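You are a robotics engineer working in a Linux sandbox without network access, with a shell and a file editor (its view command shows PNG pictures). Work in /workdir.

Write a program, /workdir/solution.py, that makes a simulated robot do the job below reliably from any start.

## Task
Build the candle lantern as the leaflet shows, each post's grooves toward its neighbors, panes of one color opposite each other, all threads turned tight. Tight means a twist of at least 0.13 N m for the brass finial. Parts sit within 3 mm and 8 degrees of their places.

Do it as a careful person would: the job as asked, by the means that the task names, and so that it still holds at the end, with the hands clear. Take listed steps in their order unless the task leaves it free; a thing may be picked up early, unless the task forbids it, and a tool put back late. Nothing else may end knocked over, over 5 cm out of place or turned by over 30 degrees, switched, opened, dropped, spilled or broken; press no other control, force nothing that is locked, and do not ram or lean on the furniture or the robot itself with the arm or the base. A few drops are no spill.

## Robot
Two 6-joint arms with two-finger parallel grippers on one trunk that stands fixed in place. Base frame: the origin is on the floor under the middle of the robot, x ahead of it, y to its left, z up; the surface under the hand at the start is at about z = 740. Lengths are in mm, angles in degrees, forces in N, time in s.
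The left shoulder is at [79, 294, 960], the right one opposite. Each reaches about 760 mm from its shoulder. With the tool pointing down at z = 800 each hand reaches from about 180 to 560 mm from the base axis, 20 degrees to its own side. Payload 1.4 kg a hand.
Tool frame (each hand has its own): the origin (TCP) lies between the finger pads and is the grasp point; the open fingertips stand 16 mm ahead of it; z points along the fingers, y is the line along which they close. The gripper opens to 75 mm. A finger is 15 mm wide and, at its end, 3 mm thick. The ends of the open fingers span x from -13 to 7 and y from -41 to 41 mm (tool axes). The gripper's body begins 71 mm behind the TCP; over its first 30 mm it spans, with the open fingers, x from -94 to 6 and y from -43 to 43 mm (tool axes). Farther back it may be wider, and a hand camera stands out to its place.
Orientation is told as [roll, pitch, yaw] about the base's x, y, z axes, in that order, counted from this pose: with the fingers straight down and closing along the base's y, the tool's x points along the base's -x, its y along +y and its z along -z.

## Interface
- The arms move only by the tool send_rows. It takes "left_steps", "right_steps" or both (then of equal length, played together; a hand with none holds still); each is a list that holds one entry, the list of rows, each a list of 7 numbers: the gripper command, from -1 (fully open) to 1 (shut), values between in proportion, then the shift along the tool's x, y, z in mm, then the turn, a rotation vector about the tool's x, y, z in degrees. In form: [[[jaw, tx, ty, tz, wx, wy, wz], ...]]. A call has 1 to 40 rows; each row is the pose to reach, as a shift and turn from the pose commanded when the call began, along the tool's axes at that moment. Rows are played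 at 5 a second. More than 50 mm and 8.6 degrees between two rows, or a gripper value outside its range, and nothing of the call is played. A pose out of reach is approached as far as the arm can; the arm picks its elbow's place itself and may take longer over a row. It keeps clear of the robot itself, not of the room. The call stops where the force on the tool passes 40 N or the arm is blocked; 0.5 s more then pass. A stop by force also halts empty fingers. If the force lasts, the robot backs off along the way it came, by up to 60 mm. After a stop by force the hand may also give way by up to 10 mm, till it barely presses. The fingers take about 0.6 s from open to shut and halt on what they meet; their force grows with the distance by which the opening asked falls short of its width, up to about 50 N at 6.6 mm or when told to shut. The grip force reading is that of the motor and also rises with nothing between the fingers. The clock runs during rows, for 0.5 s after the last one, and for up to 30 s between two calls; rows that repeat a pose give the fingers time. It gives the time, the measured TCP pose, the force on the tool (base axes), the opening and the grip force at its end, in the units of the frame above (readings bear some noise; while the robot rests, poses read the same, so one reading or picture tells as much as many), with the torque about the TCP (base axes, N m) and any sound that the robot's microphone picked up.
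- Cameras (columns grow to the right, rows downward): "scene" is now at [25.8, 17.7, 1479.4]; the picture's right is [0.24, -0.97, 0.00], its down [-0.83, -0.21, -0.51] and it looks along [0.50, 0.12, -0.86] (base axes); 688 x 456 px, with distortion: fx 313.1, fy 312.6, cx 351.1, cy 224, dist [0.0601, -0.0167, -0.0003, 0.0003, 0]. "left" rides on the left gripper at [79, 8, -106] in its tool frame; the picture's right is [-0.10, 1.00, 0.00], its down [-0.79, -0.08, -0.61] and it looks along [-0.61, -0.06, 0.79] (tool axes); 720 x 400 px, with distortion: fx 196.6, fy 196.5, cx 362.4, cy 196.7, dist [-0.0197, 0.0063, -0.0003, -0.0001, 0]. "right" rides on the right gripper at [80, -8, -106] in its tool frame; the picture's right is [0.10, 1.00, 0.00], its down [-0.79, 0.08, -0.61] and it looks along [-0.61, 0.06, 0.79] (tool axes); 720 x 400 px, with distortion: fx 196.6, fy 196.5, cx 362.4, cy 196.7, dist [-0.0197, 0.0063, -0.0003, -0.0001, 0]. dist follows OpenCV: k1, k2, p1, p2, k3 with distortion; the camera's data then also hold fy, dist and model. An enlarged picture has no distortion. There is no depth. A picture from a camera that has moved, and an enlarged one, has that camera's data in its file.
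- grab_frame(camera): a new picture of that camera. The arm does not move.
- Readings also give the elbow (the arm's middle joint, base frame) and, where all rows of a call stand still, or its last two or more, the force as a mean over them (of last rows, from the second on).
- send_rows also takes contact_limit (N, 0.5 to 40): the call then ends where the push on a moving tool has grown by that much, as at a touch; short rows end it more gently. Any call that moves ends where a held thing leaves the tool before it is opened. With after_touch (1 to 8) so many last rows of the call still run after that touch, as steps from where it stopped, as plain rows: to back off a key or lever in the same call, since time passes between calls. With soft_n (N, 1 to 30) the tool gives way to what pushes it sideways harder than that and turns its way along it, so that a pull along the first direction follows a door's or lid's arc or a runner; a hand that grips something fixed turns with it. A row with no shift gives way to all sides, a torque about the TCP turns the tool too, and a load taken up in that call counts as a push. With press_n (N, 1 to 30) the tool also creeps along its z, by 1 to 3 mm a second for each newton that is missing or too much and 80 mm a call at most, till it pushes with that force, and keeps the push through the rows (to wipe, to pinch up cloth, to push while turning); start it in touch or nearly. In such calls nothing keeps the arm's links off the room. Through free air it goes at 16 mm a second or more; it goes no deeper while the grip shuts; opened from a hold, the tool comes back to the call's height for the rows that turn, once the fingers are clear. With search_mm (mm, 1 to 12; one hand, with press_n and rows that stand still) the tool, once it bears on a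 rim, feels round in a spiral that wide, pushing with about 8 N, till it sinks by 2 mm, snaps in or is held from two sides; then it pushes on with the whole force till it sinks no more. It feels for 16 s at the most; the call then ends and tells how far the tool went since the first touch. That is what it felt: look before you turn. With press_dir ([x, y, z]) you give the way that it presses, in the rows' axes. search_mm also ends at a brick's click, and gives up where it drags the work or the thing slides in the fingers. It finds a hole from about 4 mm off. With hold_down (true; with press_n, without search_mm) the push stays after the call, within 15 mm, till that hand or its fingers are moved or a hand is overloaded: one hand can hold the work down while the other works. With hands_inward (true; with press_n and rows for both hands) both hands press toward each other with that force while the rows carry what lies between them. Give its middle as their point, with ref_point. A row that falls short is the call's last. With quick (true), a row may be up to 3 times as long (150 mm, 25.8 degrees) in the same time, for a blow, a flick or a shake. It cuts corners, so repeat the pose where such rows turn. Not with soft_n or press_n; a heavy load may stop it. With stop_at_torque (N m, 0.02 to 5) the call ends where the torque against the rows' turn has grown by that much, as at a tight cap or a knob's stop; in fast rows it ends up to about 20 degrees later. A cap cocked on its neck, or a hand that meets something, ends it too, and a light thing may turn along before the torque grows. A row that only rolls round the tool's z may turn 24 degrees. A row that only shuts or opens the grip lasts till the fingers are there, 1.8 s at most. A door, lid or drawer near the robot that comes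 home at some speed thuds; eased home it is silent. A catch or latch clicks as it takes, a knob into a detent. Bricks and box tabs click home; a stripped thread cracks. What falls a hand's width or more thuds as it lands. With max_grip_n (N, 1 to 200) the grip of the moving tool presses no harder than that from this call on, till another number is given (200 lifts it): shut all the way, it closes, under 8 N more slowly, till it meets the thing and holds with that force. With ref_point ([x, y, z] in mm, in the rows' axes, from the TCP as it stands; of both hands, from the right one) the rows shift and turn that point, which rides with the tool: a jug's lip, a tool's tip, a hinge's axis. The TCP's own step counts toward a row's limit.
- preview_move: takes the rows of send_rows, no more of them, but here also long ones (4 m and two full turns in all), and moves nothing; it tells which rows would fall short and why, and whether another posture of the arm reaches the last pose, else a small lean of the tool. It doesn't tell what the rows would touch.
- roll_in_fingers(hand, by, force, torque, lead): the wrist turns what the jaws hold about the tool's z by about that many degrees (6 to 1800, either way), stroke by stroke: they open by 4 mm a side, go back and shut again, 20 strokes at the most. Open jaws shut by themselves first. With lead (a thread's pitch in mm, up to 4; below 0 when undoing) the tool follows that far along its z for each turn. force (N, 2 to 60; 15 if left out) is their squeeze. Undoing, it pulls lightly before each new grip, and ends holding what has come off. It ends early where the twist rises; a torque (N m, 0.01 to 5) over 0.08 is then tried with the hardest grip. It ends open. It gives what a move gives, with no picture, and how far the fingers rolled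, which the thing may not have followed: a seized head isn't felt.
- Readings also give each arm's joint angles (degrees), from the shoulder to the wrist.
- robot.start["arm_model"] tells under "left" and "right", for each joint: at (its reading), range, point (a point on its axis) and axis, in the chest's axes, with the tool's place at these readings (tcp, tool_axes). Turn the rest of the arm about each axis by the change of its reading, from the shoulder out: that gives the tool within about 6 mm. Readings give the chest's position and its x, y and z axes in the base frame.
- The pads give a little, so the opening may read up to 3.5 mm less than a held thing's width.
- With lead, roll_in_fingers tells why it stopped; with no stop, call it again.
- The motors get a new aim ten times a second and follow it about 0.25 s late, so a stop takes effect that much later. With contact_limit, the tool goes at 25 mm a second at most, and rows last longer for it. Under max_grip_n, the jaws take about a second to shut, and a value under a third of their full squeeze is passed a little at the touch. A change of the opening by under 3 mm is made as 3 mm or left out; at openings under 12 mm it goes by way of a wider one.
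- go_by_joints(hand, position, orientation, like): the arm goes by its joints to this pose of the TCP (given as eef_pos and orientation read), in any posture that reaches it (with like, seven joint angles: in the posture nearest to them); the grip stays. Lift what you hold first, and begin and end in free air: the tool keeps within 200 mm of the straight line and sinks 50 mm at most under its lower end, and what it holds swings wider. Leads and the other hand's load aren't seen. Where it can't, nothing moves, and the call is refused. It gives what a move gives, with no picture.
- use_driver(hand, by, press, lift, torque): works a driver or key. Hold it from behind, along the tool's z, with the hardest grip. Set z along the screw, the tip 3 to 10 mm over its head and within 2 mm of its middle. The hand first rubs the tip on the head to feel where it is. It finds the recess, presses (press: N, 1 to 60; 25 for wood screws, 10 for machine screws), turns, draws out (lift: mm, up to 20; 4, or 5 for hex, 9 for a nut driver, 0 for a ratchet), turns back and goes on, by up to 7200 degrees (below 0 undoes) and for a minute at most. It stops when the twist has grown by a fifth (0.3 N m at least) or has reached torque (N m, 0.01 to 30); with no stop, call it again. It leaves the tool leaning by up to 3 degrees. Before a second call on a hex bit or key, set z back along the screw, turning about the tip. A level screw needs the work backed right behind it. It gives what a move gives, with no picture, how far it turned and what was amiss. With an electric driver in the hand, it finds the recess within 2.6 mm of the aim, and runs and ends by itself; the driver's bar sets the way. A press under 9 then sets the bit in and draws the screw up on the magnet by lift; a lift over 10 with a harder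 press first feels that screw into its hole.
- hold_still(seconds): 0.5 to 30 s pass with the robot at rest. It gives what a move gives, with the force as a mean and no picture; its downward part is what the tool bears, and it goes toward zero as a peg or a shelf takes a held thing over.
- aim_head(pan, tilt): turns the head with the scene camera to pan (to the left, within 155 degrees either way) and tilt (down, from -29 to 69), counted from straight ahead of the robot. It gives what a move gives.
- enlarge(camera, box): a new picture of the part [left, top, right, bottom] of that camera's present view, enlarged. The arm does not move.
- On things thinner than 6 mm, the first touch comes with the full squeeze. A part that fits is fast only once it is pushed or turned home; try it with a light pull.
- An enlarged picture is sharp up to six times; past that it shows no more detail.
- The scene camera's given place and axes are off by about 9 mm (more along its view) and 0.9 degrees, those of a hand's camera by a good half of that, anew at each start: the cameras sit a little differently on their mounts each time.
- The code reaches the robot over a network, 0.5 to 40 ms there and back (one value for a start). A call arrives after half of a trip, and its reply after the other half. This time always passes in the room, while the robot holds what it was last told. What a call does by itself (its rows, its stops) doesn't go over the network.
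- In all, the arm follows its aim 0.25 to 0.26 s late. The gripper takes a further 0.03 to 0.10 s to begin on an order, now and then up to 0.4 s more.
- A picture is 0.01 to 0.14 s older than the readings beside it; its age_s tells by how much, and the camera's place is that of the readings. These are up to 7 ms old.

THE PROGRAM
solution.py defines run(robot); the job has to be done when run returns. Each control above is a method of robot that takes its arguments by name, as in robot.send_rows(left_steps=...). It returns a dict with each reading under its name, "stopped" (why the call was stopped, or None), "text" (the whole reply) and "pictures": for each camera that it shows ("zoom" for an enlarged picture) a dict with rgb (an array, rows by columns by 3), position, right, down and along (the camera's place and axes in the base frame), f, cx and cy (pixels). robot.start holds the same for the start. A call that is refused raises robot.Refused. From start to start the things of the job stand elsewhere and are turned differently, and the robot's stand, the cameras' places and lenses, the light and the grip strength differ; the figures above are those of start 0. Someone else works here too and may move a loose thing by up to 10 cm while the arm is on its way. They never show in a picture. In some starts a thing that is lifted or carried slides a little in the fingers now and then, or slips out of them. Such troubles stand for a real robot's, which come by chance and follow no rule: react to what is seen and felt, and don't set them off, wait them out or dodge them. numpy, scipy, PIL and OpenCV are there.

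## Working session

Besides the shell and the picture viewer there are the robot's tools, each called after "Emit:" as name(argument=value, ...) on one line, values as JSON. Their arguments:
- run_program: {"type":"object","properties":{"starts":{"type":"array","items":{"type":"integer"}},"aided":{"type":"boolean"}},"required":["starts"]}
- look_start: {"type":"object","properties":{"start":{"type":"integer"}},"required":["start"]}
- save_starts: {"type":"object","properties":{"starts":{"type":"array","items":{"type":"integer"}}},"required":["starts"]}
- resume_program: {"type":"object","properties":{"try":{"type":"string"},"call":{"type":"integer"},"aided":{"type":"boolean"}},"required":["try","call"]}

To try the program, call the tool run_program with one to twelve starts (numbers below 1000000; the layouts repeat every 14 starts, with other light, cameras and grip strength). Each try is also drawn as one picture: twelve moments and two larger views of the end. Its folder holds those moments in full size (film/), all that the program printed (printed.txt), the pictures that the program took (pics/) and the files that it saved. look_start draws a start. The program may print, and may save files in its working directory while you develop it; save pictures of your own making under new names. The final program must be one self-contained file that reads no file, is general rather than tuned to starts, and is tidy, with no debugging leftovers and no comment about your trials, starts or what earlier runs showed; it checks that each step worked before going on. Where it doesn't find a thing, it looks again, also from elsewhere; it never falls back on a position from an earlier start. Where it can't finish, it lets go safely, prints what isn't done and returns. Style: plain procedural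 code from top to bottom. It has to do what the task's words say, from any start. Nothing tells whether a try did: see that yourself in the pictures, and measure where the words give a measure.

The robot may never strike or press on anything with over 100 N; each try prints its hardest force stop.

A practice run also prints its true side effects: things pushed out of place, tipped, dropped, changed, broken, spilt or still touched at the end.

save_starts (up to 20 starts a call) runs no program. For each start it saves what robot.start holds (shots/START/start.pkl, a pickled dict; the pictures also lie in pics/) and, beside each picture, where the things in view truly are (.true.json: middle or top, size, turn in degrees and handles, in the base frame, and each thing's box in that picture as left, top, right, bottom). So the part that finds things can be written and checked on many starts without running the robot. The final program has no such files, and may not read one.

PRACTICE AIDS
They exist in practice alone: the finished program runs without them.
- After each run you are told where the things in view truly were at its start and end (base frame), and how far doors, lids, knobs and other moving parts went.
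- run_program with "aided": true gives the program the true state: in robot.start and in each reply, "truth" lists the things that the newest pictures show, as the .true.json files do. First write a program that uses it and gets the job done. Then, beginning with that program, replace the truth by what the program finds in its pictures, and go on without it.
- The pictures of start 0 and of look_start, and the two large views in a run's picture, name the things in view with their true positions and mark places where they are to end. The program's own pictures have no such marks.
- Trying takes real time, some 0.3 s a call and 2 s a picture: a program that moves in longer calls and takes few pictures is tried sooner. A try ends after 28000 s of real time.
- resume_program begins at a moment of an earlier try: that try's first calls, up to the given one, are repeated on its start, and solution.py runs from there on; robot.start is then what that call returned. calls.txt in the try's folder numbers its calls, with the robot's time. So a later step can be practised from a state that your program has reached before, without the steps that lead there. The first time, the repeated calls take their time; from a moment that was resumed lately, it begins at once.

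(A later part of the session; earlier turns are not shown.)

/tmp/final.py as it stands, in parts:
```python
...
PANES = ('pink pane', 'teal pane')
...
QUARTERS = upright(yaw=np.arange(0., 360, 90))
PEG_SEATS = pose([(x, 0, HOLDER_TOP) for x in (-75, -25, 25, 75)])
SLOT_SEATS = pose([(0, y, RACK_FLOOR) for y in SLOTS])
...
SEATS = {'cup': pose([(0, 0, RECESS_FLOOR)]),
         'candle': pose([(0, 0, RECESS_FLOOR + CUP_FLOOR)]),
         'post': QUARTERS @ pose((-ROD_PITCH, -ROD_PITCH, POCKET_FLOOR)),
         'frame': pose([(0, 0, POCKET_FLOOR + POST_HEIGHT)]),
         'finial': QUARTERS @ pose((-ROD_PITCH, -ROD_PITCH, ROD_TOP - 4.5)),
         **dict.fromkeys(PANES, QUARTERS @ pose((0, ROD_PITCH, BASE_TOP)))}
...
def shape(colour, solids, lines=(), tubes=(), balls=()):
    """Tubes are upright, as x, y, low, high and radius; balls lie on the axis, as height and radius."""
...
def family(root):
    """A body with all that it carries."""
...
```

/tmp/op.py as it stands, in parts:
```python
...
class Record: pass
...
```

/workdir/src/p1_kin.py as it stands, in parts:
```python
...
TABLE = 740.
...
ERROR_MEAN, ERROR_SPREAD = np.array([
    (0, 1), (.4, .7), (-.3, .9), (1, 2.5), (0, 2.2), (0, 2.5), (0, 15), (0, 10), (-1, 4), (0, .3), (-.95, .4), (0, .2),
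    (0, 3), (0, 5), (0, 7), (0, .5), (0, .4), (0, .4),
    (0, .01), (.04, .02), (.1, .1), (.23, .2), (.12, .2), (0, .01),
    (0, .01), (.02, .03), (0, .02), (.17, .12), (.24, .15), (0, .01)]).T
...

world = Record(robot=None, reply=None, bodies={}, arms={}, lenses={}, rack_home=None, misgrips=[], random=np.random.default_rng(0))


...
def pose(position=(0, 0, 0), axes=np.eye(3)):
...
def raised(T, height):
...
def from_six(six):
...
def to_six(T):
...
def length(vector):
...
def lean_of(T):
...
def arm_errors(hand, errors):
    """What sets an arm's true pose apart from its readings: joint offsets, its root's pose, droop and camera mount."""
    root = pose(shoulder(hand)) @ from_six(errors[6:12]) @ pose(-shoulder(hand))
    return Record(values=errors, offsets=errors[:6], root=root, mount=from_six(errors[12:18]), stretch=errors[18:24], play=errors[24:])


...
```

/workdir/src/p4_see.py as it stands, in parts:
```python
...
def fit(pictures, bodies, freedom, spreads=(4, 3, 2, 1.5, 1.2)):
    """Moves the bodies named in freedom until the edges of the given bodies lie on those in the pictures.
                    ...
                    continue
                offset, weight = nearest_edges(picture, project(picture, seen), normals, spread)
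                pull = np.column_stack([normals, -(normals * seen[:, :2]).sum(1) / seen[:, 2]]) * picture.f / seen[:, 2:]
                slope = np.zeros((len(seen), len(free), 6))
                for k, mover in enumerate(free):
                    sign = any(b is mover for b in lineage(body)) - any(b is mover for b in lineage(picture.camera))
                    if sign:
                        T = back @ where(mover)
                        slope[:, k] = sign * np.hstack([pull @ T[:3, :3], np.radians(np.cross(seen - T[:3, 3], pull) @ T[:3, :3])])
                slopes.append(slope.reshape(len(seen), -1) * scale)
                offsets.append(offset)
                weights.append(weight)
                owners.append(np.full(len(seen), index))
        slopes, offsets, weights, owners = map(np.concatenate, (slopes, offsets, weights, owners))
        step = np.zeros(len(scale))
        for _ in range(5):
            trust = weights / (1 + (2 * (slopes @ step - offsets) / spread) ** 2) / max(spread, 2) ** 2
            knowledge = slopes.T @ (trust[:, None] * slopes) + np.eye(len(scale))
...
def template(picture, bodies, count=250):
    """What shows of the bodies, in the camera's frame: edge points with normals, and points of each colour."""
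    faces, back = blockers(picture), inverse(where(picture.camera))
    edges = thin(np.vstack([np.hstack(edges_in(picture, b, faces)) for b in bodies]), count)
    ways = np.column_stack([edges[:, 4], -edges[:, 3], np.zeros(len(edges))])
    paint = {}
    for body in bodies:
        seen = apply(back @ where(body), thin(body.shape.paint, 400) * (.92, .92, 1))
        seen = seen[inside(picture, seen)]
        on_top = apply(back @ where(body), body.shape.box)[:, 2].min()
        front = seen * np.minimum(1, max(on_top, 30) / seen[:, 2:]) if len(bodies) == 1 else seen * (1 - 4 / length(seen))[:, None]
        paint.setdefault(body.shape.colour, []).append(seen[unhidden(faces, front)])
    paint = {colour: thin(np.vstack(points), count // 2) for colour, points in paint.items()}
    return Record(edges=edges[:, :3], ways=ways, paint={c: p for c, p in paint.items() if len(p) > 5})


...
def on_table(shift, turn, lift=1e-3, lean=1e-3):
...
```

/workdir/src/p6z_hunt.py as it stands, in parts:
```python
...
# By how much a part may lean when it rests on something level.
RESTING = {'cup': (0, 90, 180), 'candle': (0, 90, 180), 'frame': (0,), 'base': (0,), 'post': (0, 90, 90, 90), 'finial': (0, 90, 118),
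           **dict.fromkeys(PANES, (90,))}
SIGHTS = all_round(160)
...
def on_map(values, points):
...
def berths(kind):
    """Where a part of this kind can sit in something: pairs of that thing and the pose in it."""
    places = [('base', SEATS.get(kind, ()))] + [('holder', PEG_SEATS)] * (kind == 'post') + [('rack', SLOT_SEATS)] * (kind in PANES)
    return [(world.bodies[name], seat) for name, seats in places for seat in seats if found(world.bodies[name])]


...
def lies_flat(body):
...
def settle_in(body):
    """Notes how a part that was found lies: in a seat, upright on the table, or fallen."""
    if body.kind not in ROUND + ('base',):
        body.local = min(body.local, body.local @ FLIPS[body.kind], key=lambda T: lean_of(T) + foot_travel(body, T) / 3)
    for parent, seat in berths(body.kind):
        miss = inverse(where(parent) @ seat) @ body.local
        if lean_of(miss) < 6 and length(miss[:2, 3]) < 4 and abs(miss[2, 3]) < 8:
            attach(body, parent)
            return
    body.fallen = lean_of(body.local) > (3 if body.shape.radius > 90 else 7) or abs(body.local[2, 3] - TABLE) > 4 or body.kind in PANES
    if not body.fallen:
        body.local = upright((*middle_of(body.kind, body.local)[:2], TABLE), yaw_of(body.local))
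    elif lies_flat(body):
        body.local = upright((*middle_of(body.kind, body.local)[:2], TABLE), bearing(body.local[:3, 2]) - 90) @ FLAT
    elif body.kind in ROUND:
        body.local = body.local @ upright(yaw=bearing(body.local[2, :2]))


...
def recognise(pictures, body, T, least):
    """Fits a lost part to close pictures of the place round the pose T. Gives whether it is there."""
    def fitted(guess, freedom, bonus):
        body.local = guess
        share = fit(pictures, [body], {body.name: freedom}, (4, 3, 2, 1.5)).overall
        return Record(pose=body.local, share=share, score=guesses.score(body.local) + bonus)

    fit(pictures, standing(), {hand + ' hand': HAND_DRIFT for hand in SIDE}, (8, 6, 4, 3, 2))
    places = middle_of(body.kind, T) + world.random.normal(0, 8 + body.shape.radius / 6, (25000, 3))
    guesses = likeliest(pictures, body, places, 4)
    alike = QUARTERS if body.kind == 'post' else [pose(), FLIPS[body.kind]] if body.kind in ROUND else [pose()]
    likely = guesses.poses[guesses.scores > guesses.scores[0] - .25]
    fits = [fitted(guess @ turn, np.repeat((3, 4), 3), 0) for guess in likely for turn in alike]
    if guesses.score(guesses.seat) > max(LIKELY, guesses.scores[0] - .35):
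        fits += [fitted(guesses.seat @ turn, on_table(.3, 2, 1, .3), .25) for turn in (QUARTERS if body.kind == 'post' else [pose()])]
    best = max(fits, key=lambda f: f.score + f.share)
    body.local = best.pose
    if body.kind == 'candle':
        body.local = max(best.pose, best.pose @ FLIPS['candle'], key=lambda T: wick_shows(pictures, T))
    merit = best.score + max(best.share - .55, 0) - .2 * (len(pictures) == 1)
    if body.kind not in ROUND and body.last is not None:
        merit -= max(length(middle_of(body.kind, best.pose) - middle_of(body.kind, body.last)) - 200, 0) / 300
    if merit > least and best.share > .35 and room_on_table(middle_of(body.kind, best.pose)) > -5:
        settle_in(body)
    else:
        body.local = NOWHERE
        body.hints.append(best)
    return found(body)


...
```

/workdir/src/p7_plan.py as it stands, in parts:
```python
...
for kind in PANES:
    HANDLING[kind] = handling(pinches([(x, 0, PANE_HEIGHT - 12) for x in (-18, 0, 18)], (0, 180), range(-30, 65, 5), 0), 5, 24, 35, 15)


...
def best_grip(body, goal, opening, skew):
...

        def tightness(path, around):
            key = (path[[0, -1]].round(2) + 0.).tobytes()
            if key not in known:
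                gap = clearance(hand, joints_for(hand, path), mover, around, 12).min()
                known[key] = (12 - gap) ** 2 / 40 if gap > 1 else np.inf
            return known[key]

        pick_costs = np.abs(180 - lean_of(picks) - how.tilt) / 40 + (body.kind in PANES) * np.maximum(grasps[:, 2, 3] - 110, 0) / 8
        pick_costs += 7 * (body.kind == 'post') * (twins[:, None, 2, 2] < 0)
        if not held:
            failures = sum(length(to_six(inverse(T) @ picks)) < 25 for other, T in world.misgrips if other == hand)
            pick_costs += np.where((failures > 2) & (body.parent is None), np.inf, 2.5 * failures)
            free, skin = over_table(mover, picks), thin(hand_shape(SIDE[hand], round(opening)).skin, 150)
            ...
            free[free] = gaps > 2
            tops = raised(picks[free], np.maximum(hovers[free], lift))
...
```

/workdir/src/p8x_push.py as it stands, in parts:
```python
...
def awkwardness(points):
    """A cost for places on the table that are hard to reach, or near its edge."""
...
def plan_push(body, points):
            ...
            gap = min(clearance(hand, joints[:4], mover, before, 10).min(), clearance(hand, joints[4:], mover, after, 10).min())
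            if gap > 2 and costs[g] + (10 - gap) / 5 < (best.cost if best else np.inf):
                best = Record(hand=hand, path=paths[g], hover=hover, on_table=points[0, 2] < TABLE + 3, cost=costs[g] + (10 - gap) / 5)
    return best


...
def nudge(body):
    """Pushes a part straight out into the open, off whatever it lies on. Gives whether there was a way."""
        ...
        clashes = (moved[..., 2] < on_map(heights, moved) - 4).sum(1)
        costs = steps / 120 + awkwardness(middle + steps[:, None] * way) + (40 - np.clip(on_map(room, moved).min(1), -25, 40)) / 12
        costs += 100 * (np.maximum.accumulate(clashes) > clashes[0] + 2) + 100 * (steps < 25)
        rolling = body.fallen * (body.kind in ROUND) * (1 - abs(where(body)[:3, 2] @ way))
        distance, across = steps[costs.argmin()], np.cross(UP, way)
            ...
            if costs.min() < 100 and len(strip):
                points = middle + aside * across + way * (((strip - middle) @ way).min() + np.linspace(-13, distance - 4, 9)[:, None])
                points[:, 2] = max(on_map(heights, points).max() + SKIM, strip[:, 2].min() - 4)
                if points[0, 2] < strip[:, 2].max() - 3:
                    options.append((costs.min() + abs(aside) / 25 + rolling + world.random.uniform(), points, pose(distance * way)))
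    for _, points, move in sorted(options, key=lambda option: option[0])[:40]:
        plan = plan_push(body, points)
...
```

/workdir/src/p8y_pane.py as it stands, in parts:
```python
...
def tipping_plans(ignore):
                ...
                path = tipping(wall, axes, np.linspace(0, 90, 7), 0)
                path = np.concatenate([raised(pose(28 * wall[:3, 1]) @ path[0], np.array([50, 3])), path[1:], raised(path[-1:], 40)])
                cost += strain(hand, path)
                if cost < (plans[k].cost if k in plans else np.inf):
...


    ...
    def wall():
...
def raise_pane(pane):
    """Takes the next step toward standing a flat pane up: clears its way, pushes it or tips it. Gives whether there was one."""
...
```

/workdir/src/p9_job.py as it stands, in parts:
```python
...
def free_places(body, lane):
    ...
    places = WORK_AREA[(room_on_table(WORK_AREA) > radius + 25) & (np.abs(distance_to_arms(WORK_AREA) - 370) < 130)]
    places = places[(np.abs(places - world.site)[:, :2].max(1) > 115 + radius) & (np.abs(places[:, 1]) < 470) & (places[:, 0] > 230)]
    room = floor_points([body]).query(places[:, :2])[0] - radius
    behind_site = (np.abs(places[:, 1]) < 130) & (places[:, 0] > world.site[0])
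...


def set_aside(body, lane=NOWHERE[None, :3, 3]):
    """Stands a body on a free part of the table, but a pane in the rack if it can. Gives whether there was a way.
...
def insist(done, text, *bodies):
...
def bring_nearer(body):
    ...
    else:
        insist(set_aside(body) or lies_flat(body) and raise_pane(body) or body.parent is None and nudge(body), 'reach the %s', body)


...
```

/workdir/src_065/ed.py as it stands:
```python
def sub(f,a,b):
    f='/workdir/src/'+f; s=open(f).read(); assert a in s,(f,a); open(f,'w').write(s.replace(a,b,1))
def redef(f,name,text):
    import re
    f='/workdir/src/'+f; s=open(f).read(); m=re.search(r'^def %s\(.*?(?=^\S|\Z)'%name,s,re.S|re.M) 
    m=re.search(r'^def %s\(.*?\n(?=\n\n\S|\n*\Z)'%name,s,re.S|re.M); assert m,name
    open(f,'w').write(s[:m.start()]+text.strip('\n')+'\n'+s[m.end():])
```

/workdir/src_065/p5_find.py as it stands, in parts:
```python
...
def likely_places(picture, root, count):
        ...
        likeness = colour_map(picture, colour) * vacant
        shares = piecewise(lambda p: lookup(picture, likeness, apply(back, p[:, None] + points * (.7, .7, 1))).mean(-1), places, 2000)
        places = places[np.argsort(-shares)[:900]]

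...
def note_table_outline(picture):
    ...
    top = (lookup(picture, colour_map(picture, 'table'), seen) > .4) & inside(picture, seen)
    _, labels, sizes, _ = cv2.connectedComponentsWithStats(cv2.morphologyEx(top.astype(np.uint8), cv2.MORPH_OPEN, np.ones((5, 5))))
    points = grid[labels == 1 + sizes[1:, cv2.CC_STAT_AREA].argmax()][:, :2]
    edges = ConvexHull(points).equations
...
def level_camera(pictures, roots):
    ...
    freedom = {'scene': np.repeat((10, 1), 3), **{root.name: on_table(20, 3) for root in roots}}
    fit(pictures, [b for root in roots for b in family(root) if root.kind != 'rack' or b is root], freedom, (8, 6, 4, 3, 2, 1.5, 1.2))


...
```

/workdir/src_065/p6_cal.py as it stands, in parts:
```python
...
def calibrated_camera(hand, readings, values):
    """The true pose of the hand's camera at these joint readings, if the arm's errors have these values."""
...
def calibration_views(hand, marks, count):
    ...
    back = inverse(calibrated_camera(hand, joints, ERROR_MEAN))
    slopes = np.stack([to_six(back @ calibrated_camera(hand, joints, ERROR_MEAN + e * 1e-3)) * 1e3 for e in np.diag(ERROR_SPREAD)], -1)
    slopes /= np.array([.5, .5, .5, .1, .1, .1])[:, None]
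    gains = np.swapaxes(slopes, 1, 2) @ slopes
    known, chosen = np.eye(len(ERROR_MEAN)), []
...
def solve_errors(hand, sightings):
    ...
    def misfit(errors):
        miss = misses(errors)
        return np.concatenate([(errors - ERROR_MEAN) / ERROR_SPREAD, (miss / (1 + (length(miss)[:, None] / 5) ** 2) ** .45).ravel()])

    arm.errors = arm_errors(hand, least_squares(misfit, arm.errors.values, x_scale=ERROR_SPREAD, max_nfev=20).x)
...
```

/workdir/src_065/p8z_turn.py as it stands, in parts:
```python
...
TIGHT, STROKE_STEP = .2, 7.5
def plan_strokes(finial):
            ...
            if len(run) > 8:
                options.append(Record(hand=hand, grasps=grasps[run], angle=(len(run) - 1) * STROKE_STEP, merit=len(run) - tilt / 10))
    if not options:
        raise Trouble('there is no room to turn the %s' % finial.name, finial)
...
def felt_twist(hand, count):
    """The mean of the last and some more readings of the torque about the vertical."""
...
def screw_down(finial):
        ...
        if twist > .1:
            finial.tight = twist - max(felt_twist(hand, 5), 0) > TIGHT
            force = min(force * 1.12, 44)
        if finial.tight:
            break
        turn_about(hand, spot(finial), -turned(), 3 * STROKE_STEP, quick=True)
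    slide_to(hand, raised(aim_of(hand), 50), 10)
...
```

```bash
cd /workdir/src; cat > /tmp/e.py <<'E'
from ed import *
sub('p1_kin.py',"rack_home=None, misgrips=[], random","rack_home=None, misgrips=[],\n               random")
sub('p1_kin.py',"mount=from_six(errors[12:18]), stretch","mount=from_six(errors[12:18]),\n                  stretch")
sub('p4_see.py','''                        slope[:, k] = sign * np.hstack([pull @ T[:3, :3], np.radians(np.cross(seen - T[:3, 3], pull) @ T[:3, :3])])
''','''                        twist = np.radians(np.cross(seen - T[:3, 3], pull))
                        slope[:, k] = sign * np.hstack([pull @ T[:3, :3], twist @ T[:3, :3]])
''')
sub('p4_see.py',"front = seen * np.minimum(1, max(on_top, 30) / seen[:, 2:]) if len(bodies) == 1 else seen * (1 - 4 / length(seen))[:, None]",
 "front = seen * (np.minimum(1, max(on_top, 30) / seen[:, 2]) if len(bodies) == 1 else 1 - 4 / length(seen))[:, None]")
sub('p5_find.py',"points * (.7, .7, 1))).mean(-1), places, 2000)","points * (.7, .7, 1))).mean(-1),\n                           places, 2000)")
sub('p5_find.py','''    _, labels, sizes, _ = cv2.connectedComponentsWithStats(cv2.morphologyEx(top.astype(np.uint8), cv2.MORPH_OPEN, np.ones((5, 5))))
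''','''    top = cv2.morphologyEx(top.astype(np.uint8), cv2.MORPH_OPEN, np.ones((5, 5)))
    _, labels, sizes, _ = cv2.connectedComponentsWithStats(top)
''')
sub('p5_find.py','''    fit(pictures, [b for root in roots for b in family(root) if root.kind != 'rack' or b is root], freedom, (8, 6, 4, 3, 2, 1.5, 1.2))
''','''    marks = [b for root in roots for b in family(root) if root.kind != 'rack' or b is root]
    fit(pictures, marks, freedom, (8, 6, 4, 3, 2, 1.5, 1.2))
''')
sub('p6_cal.py','''    slopes = np.stack([to_six(back @ calibrated_camera(hand, joints, ERROR_MEAN + e * 1e-3)) * 1e3 for e in np.diag(ERROR_SPREAD)], -1)
    slopes /= np.array([.5, .5, .5, .1, .1, .1])[:, None]
''','''    slopes = [to_six(back @ calibrated_camera(hand, joints, ERROR_MEAN + e * 1e-3)) * 1e3 for e in np.diag(ERROR_SPREAD)]
    slopes = np.stack(slopes, -1) / np.array([.5, .5, .5, .1, .1, .1])[:, None]
''')
sub('p6_cal.py','''        return np.concatenate([(errors - ERROR_MEAN) / ERROR_SPREAD, (miss / (1 + (length(miss)[:, None] / 5) ** 2) ** .45).ravel()])
''','''        damped = miss / (1 + (length(miss)[:, None] / 5) ** 2) ** .45
        return np.concatenate([(errors - ERROR_MEAN) / ERROR_SPREAD, damped.ravel()])
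''')
sub('p6z_hunt.py','''(0, 90, 90, 90), 'finial': (0, 90, 118),
           **dict''','''(0, 90, 90, 90),
           'finial': (0, 90, 118), **dict''')
sub('p6z_hunt.py','''    places = [('base', SEATS.get(kind, ()))] + [('holder', PEG_SEATS)] * (kind == 'post') + [('rack', SLOT_SEATS)] * (kind in PANES)
''','''    places = [('base', SEATS.get(kind, ())), ('holder', PEG_SEATS if kind == 'post' else ()),
              ('rack', SLOT_SEATS if kind in PANES else ())]
''')
sub('p6z_hunt.py','''    body.fallen = lean_of(body.local) > (3 if body.shape.radius > 90 else 7) or abs(body.local[2, 3] - TABLE) > 4 or body.kind in PANES
''','''    leans = lean_of(body.local) > (3 if body.shape.radius > 90 else 7)
    body.fallen = leans or abs(body.local[2, 3] - TABLE) > 4 or body.kind in PANES
''')
sub('p6z_hunt.py','''        fits += [fitted(guesses.seat @ turn, on_table(.3, 2, 1, .3), .25) for turn in (QUARTERS if body.kind == 'post' else [pose()])]
''','''        turns = QUARTERS if body.kind == 'post' else [pose()]
        fits += [fitted(guesses.seat @ turn, on_table(.3, 2, 1, .3), .25) for turn in turns]
''')
sub('p7_plan.py',"(0, 180), range(-30, 65, 5), 0), 5, 24, 35, 15)","(0, 180), range(-30, 65, 5), 0),\n                              5, 24, 35, 15)")
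sub('p7_plan.py','''        pick_costs = np.abs(180 - lean_of(picks) - how.tilt) / 40 + (body.kind in PANES) * np.maximum(grasps[:, 2, 3] - 110, 0) / 8
''','''        pick_costs = np.abs(180 - lean_of(picks) - how.tilt) / 40
        pick_costs += (body.kind in PANES) * np.maximum(grasps[:, 2, 3] - 110, 0) / 8
''')
sub('p8x_push.py','''            if gap > 2 and costs[g] + (10 - gap) / 5 < (best.cost if best else np.inf):
                best = Record(hand=hand, path=paths[g], hover=hover, on_table=points[0, 2] < TABLE + 3, cost=costs[g] + (10 - gap) / 5)
''','''            cost = costs[g] + (10 - gap) / 5
            if gap > 2 and cost < (best.cost if best else np.inf):
                best = Record(hand=hand, path=paths[g], hover=hover, on_table=points[0, 2] < TABLE + 3, cost=cost)
''')
sub('p8x_push.py','''        costs = steps / 120 + awkwardness(middle + steps[:, None] * way) + (40 - np.clip(on_map(room, moved).min(1), -25, 40)) / 12
''','''        costs = steps / 120 + awkwardness(middle + steps[:, None] * way)
        costs += (40 - np.clip(on_map(room, moved).min(1), -25, 40)) / 12
''')
sub('p8x_push.py','''                points = middle + aside * across + way * (((strip - middle) @ way).min() + np.linspace(-13, distance - 4, 9)[:, None])
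''','''                along = ((strip - middle) @ way).min() + np.linspace(-13, distance - 4, 9)
                points = middle + aside * across + along[:, None] * way
''')
sub('p8x_push.py','''                    options.append((costs.min() + abs(aside) / 25 + rolling + world.random.uniform(), points, pose(distance * way)))
''','''                    cost = costs.min() + abs(aside) / 25 + rolling + world.random.uniform()
                    options.append((cost, points, pose(distance * way)))
''')
sub('p8y_pane.py','''                path = np.concatenate([raised(pose(28 * wall[:3, 1]) @ path[0], np.array([50, 3])), path[1:], raised(path[-1:], 40)])
''','''                entry = raised(pose(28 * wall[:3, 1]) @ path[0], np.array([50, 3]))
                path = np.concatenate([entry, path[1:], raised(path[-1:], 40)])
''')
sub('p8z_turn.py','''                options.append(Record(hand=hand, grasps=grasps[run], angle=(len(run) - 1) * STROKE_STEP, merit=len(run) - tilt / 10))
''','''                angle = (len(run) - 1) * STROKE_STEP
                options.append(Record(hand=hand, grasps=grasps[run], angle=angle, merit=len(run) - tilt / 10))
''')
sub('p9_job.py','''    places = places[(np.abs(places - world.site)[:, :2].max(1) > 115 + radius) & (np.abs(places[:, 1]) < 470) & (places[:, 0] > 230)]
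''','''    places = places[(np.abs(places[:, 1]) < 470) & (places[:, 0] > 230)]
    places = places[np.abs(places - world.site)[:, :2].max(1) > 115 + radius]
''')
sub('p9_job.py','''        insist(set_aside(body) or lies_flat(body) and raise_pane(body) or body.parent is None and nudge(body), 'reach the %s', body)
''','''        moved = set_aside(body) or lies_flat(body) and raise_pane(body) or body.parent is None and nudge(body)
        insist(moved, 'reach the %s', body)
''')
E
python3 - < /tmp/e.py; awk 'length>130' p[0-9]*.py | wc -l; sed -n 168,196p p5_find.py; grep -n "entry" p8y_pane.py; cat p[0-9]*.py > /tmp/final.py; grep -n -B3 -A1 "^# ------" /tmp/final.py | head -30
```

```text
0

def overview():
    return mosaic('scene', prism(np.array([(200, -480), (200, 560), (800, -450), (800, 520)]), TABLE, TABLE + 120))


def note_table_outline(picture):
    """Finds the table's near edge, and its sides close behind that, where it stands out against the floor."""
    grid = np.stack(np.meshgrid(np.arange(120., 900, 5), np.arange(-620., 700, 5), TABLE), -1)[:, :, 0]
    seen = apply(inverse(where(picture.camera)), grid)
    top = (lookup(picture, colour_map(picture, 'table'), seen) > .4) & inside(picture, seen)
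    top = cv2.morphologyEx(top.astype(np.uint8), cv2.MORPH_OPEN, np.ones((5, 5)))
    _, labels, sizes, _ = cv2.connectedComponentsWithStats(top)
    points = grid[labels == 1 + sizes[1:, cv2.CC_STAT_AREA].argmax()][:, :2]
    edges = ConvexHull(points).equations
    depths = -(edges[:, :2] @ points.T + edges[:, 2:])
    near = ((depths < 15).sum(1) * (edges[:, 0] < -.5)).argmax()
    along = edges[near, 1::-1] * (1, -1)
    sides = points[depths[near] < 280] @ along
    world.table = np.vstack([edges, (*along, -sides.max()), (*-along, sides.min()), -edges[near] - (0, 0, WORK_DEPTH)])


def level_camera(pictures, roots):
    """Corrects the scene camera's pose so that these bodies stand flat on the table."""
    freedom = {'scene': np.repeat((10, 1), 3), **{root.name: on_table(20, 3) for root in roots}}
    marks = [b for root in roots for b in family(root) if root.kind != 'rack' or b is root]
    fit(pictures, marks, freedom, (8, 6, 4, 3, 2, 1.5, 1.2))


def first_survey():
56:                entry = raised(pose(28 * wall[:3, 1]) @ path[0], np.array([50, 3]))
57:                path = np.concatenate([entry, path[1:], raised(path[-1:], 40)])
47-MISHAPS = (Trouble, ValueError, IndexError, RuntimeError, cv2.error)
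48-
49-
50:# ---------------------------------------------------------------- poses
51-
--
133-    return A @ from_six(np.arange(1, count + 1)[:, None] / count * six)
134-
135-
136:# ---------------------------------------------------------------- arms
137-
--
238-    return apply(world.arms[hand].errors.root, np.concatenate([along_links(points), motor], -2))
239-
240-
241:# ---------------------------------------------------------------- shapes
242-# A shape has convex solids (for hiding, colour and clearance) and the edges that show in pictures.
--
422-TOP_GRID = np.stack(np.meshgrid(*[np.linspace(-16, 16, 65)] * 2, POST_HEIGHT + .5, indexing='ij'), -1)[:, :, 0]
423-
424-
425:# ---------------------------------------------------------------- the model of the table
426-# A body lies at the pose "local" in its parent: on the table, in a holder, in the lantern or in a hand.
--
489-    return [b for b in things() if found(b) and lineage(b)[-1].kind != 'hand']
490-
491-
492:# ---------------------------------------------------------------- moving
493-
--
```

```bash
cd /workdir/src; cat > /tmp/e.py <<'E'
from ed import *
sub('p8z_turn.py','''            finial.tight = twist - max(felt_twist(hand, 5), 0) > TIGHT
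            force = min(force * 1.12, 44)
        if finial.tight:
            break
''','''            twist -= max(felt_twist(hand, 5), 0)
            finial.tight, force = twist > TIGHT, min(force * 1.12, 44)
        if finial.tight:
            print('The %s is tight at %.2f N m.' % (finial.name, twist))
            break
''')
E
python3 - < /tmp/e.py; (OMP_NUM_THREADS=1 python3 t_n.py 3 8 > /tmp/n1.txt 2>&1 &  OMP_NUM_THREADS=1 python3 - < /tmp/t6.py > /tmp/n2.txt 2>&1; wait); cut -c1-100 /tmp/n1.txt; grep -c FAIL /tmp/n1.txt; tail -4 /tmp/n2.txt; cat t_p.py | cut -c1-200; cat t_rec.py | cut -c1-200
```

```text
L3 [330.  10.] 37s sim 682 179MB  fr:r10/4^ fi:l15/4^ ba:l20/0^ cu:l25/2(276 0.9) ca:r30/1(246 0.8) 
L8 [390. -20.] 38s sim 662 179MB  fi:l15/3^ ba:l20/0^ cu:l25/2(278 0.8) ca:l30/1(299 0.9) po:r30/1(2
0
148 926
False
   carry frame right cost 0.6 tilt 20 [  0.   0. 139.  -0.  -0. -90.]
   direct True open by 0.0 True
# show logged looks: t_p.py run start call [call...]
from fake import *
exec(lib())
def pics_of(e):
    return [as_picture(p['cam'], dict(p, rgb=cv2.imdecode(p['rgb'],1))) for p in e['pics']]
if __name__=='__main__':
    ims=[]
    for a in sys.argv[1:]:
        run,S,c=map(int,a.split(':'))
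        d=pickle.load(open(f'/workdir/runs/{run:03d}_start{S}/log.pkl','rb'))
        e=min([e for e in d['log'] if e['f']=='look'],key=lambda e:abs(e['call']+3-c)); restore(e['after'])
        for p in pics_of(e): ims.append(draw(p,[b for b in things() if found(b)]))
    sheet(ims,'p',2)
# t_rec.py run:start:call ... : rerun logged recognitions offline, show overlays
from fake import *
exec(lib())
def unpack(p):
    q=as_picture(p['cam'], dict(p, rgb=cv2.imdecode(p['rgb'],1))); q.robot=p.get('robot',q.robot); return q
def entry(run,S,c,f):
    d=pickle.load(open(f'/workdir/runs/{run:03d}_start{S}/log.pkl','rb'))
    return min([e for e in d['log'] if e['f']==f],key=lambda e:abs(e['call']-c))
if __name__=='__main__':
    ims=[]
    for a in sys.argv[1:]:
        run,S,c=map(int,a.split(':')); e=entry(run,S,c,'recognise'); restore(e['state'])
        for b in things(): vars(b).setdefault('hints',[])
        P=[unpack(p) for p in e['pics']]; body=world.bodies[e['body']]
        r=recognise(P,body,e['T'],.3)
        print(a,r,middle_of(body.kind,where(body)),lean_of(where(body)),body.parent and body.parent.name, [('%.2f %.2f'%(h.score,h.share),middle_of(body.kind,h.pose).round()) for h in body.hints])
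        for p in P: ims.append(draw(p,[b for b in things() if found(b)]))
    sheet(ims,'p',3)
```

```bash
cd /workdir/src; OMP_NUM_THREADS=1 python3 t_rec.py 61:147:235 61:146:168 61:148:924 | cut -c1-150; cat p[0-9]*.py > ../solution.py; python3 -m py_compile ../solution.py; rm -rf ../src_065 ../src_066; cp -r ../src ../src_066
```

```text
61:147:235 True [423.5 245.8 848.8] 33.30565790034244 None []
61:146:168 True [414.8  95.  765. ] 90.20259784561493 None []
61:148:924 True [412.5 -20.6 903.5] 0.47391842951008467 None []
```

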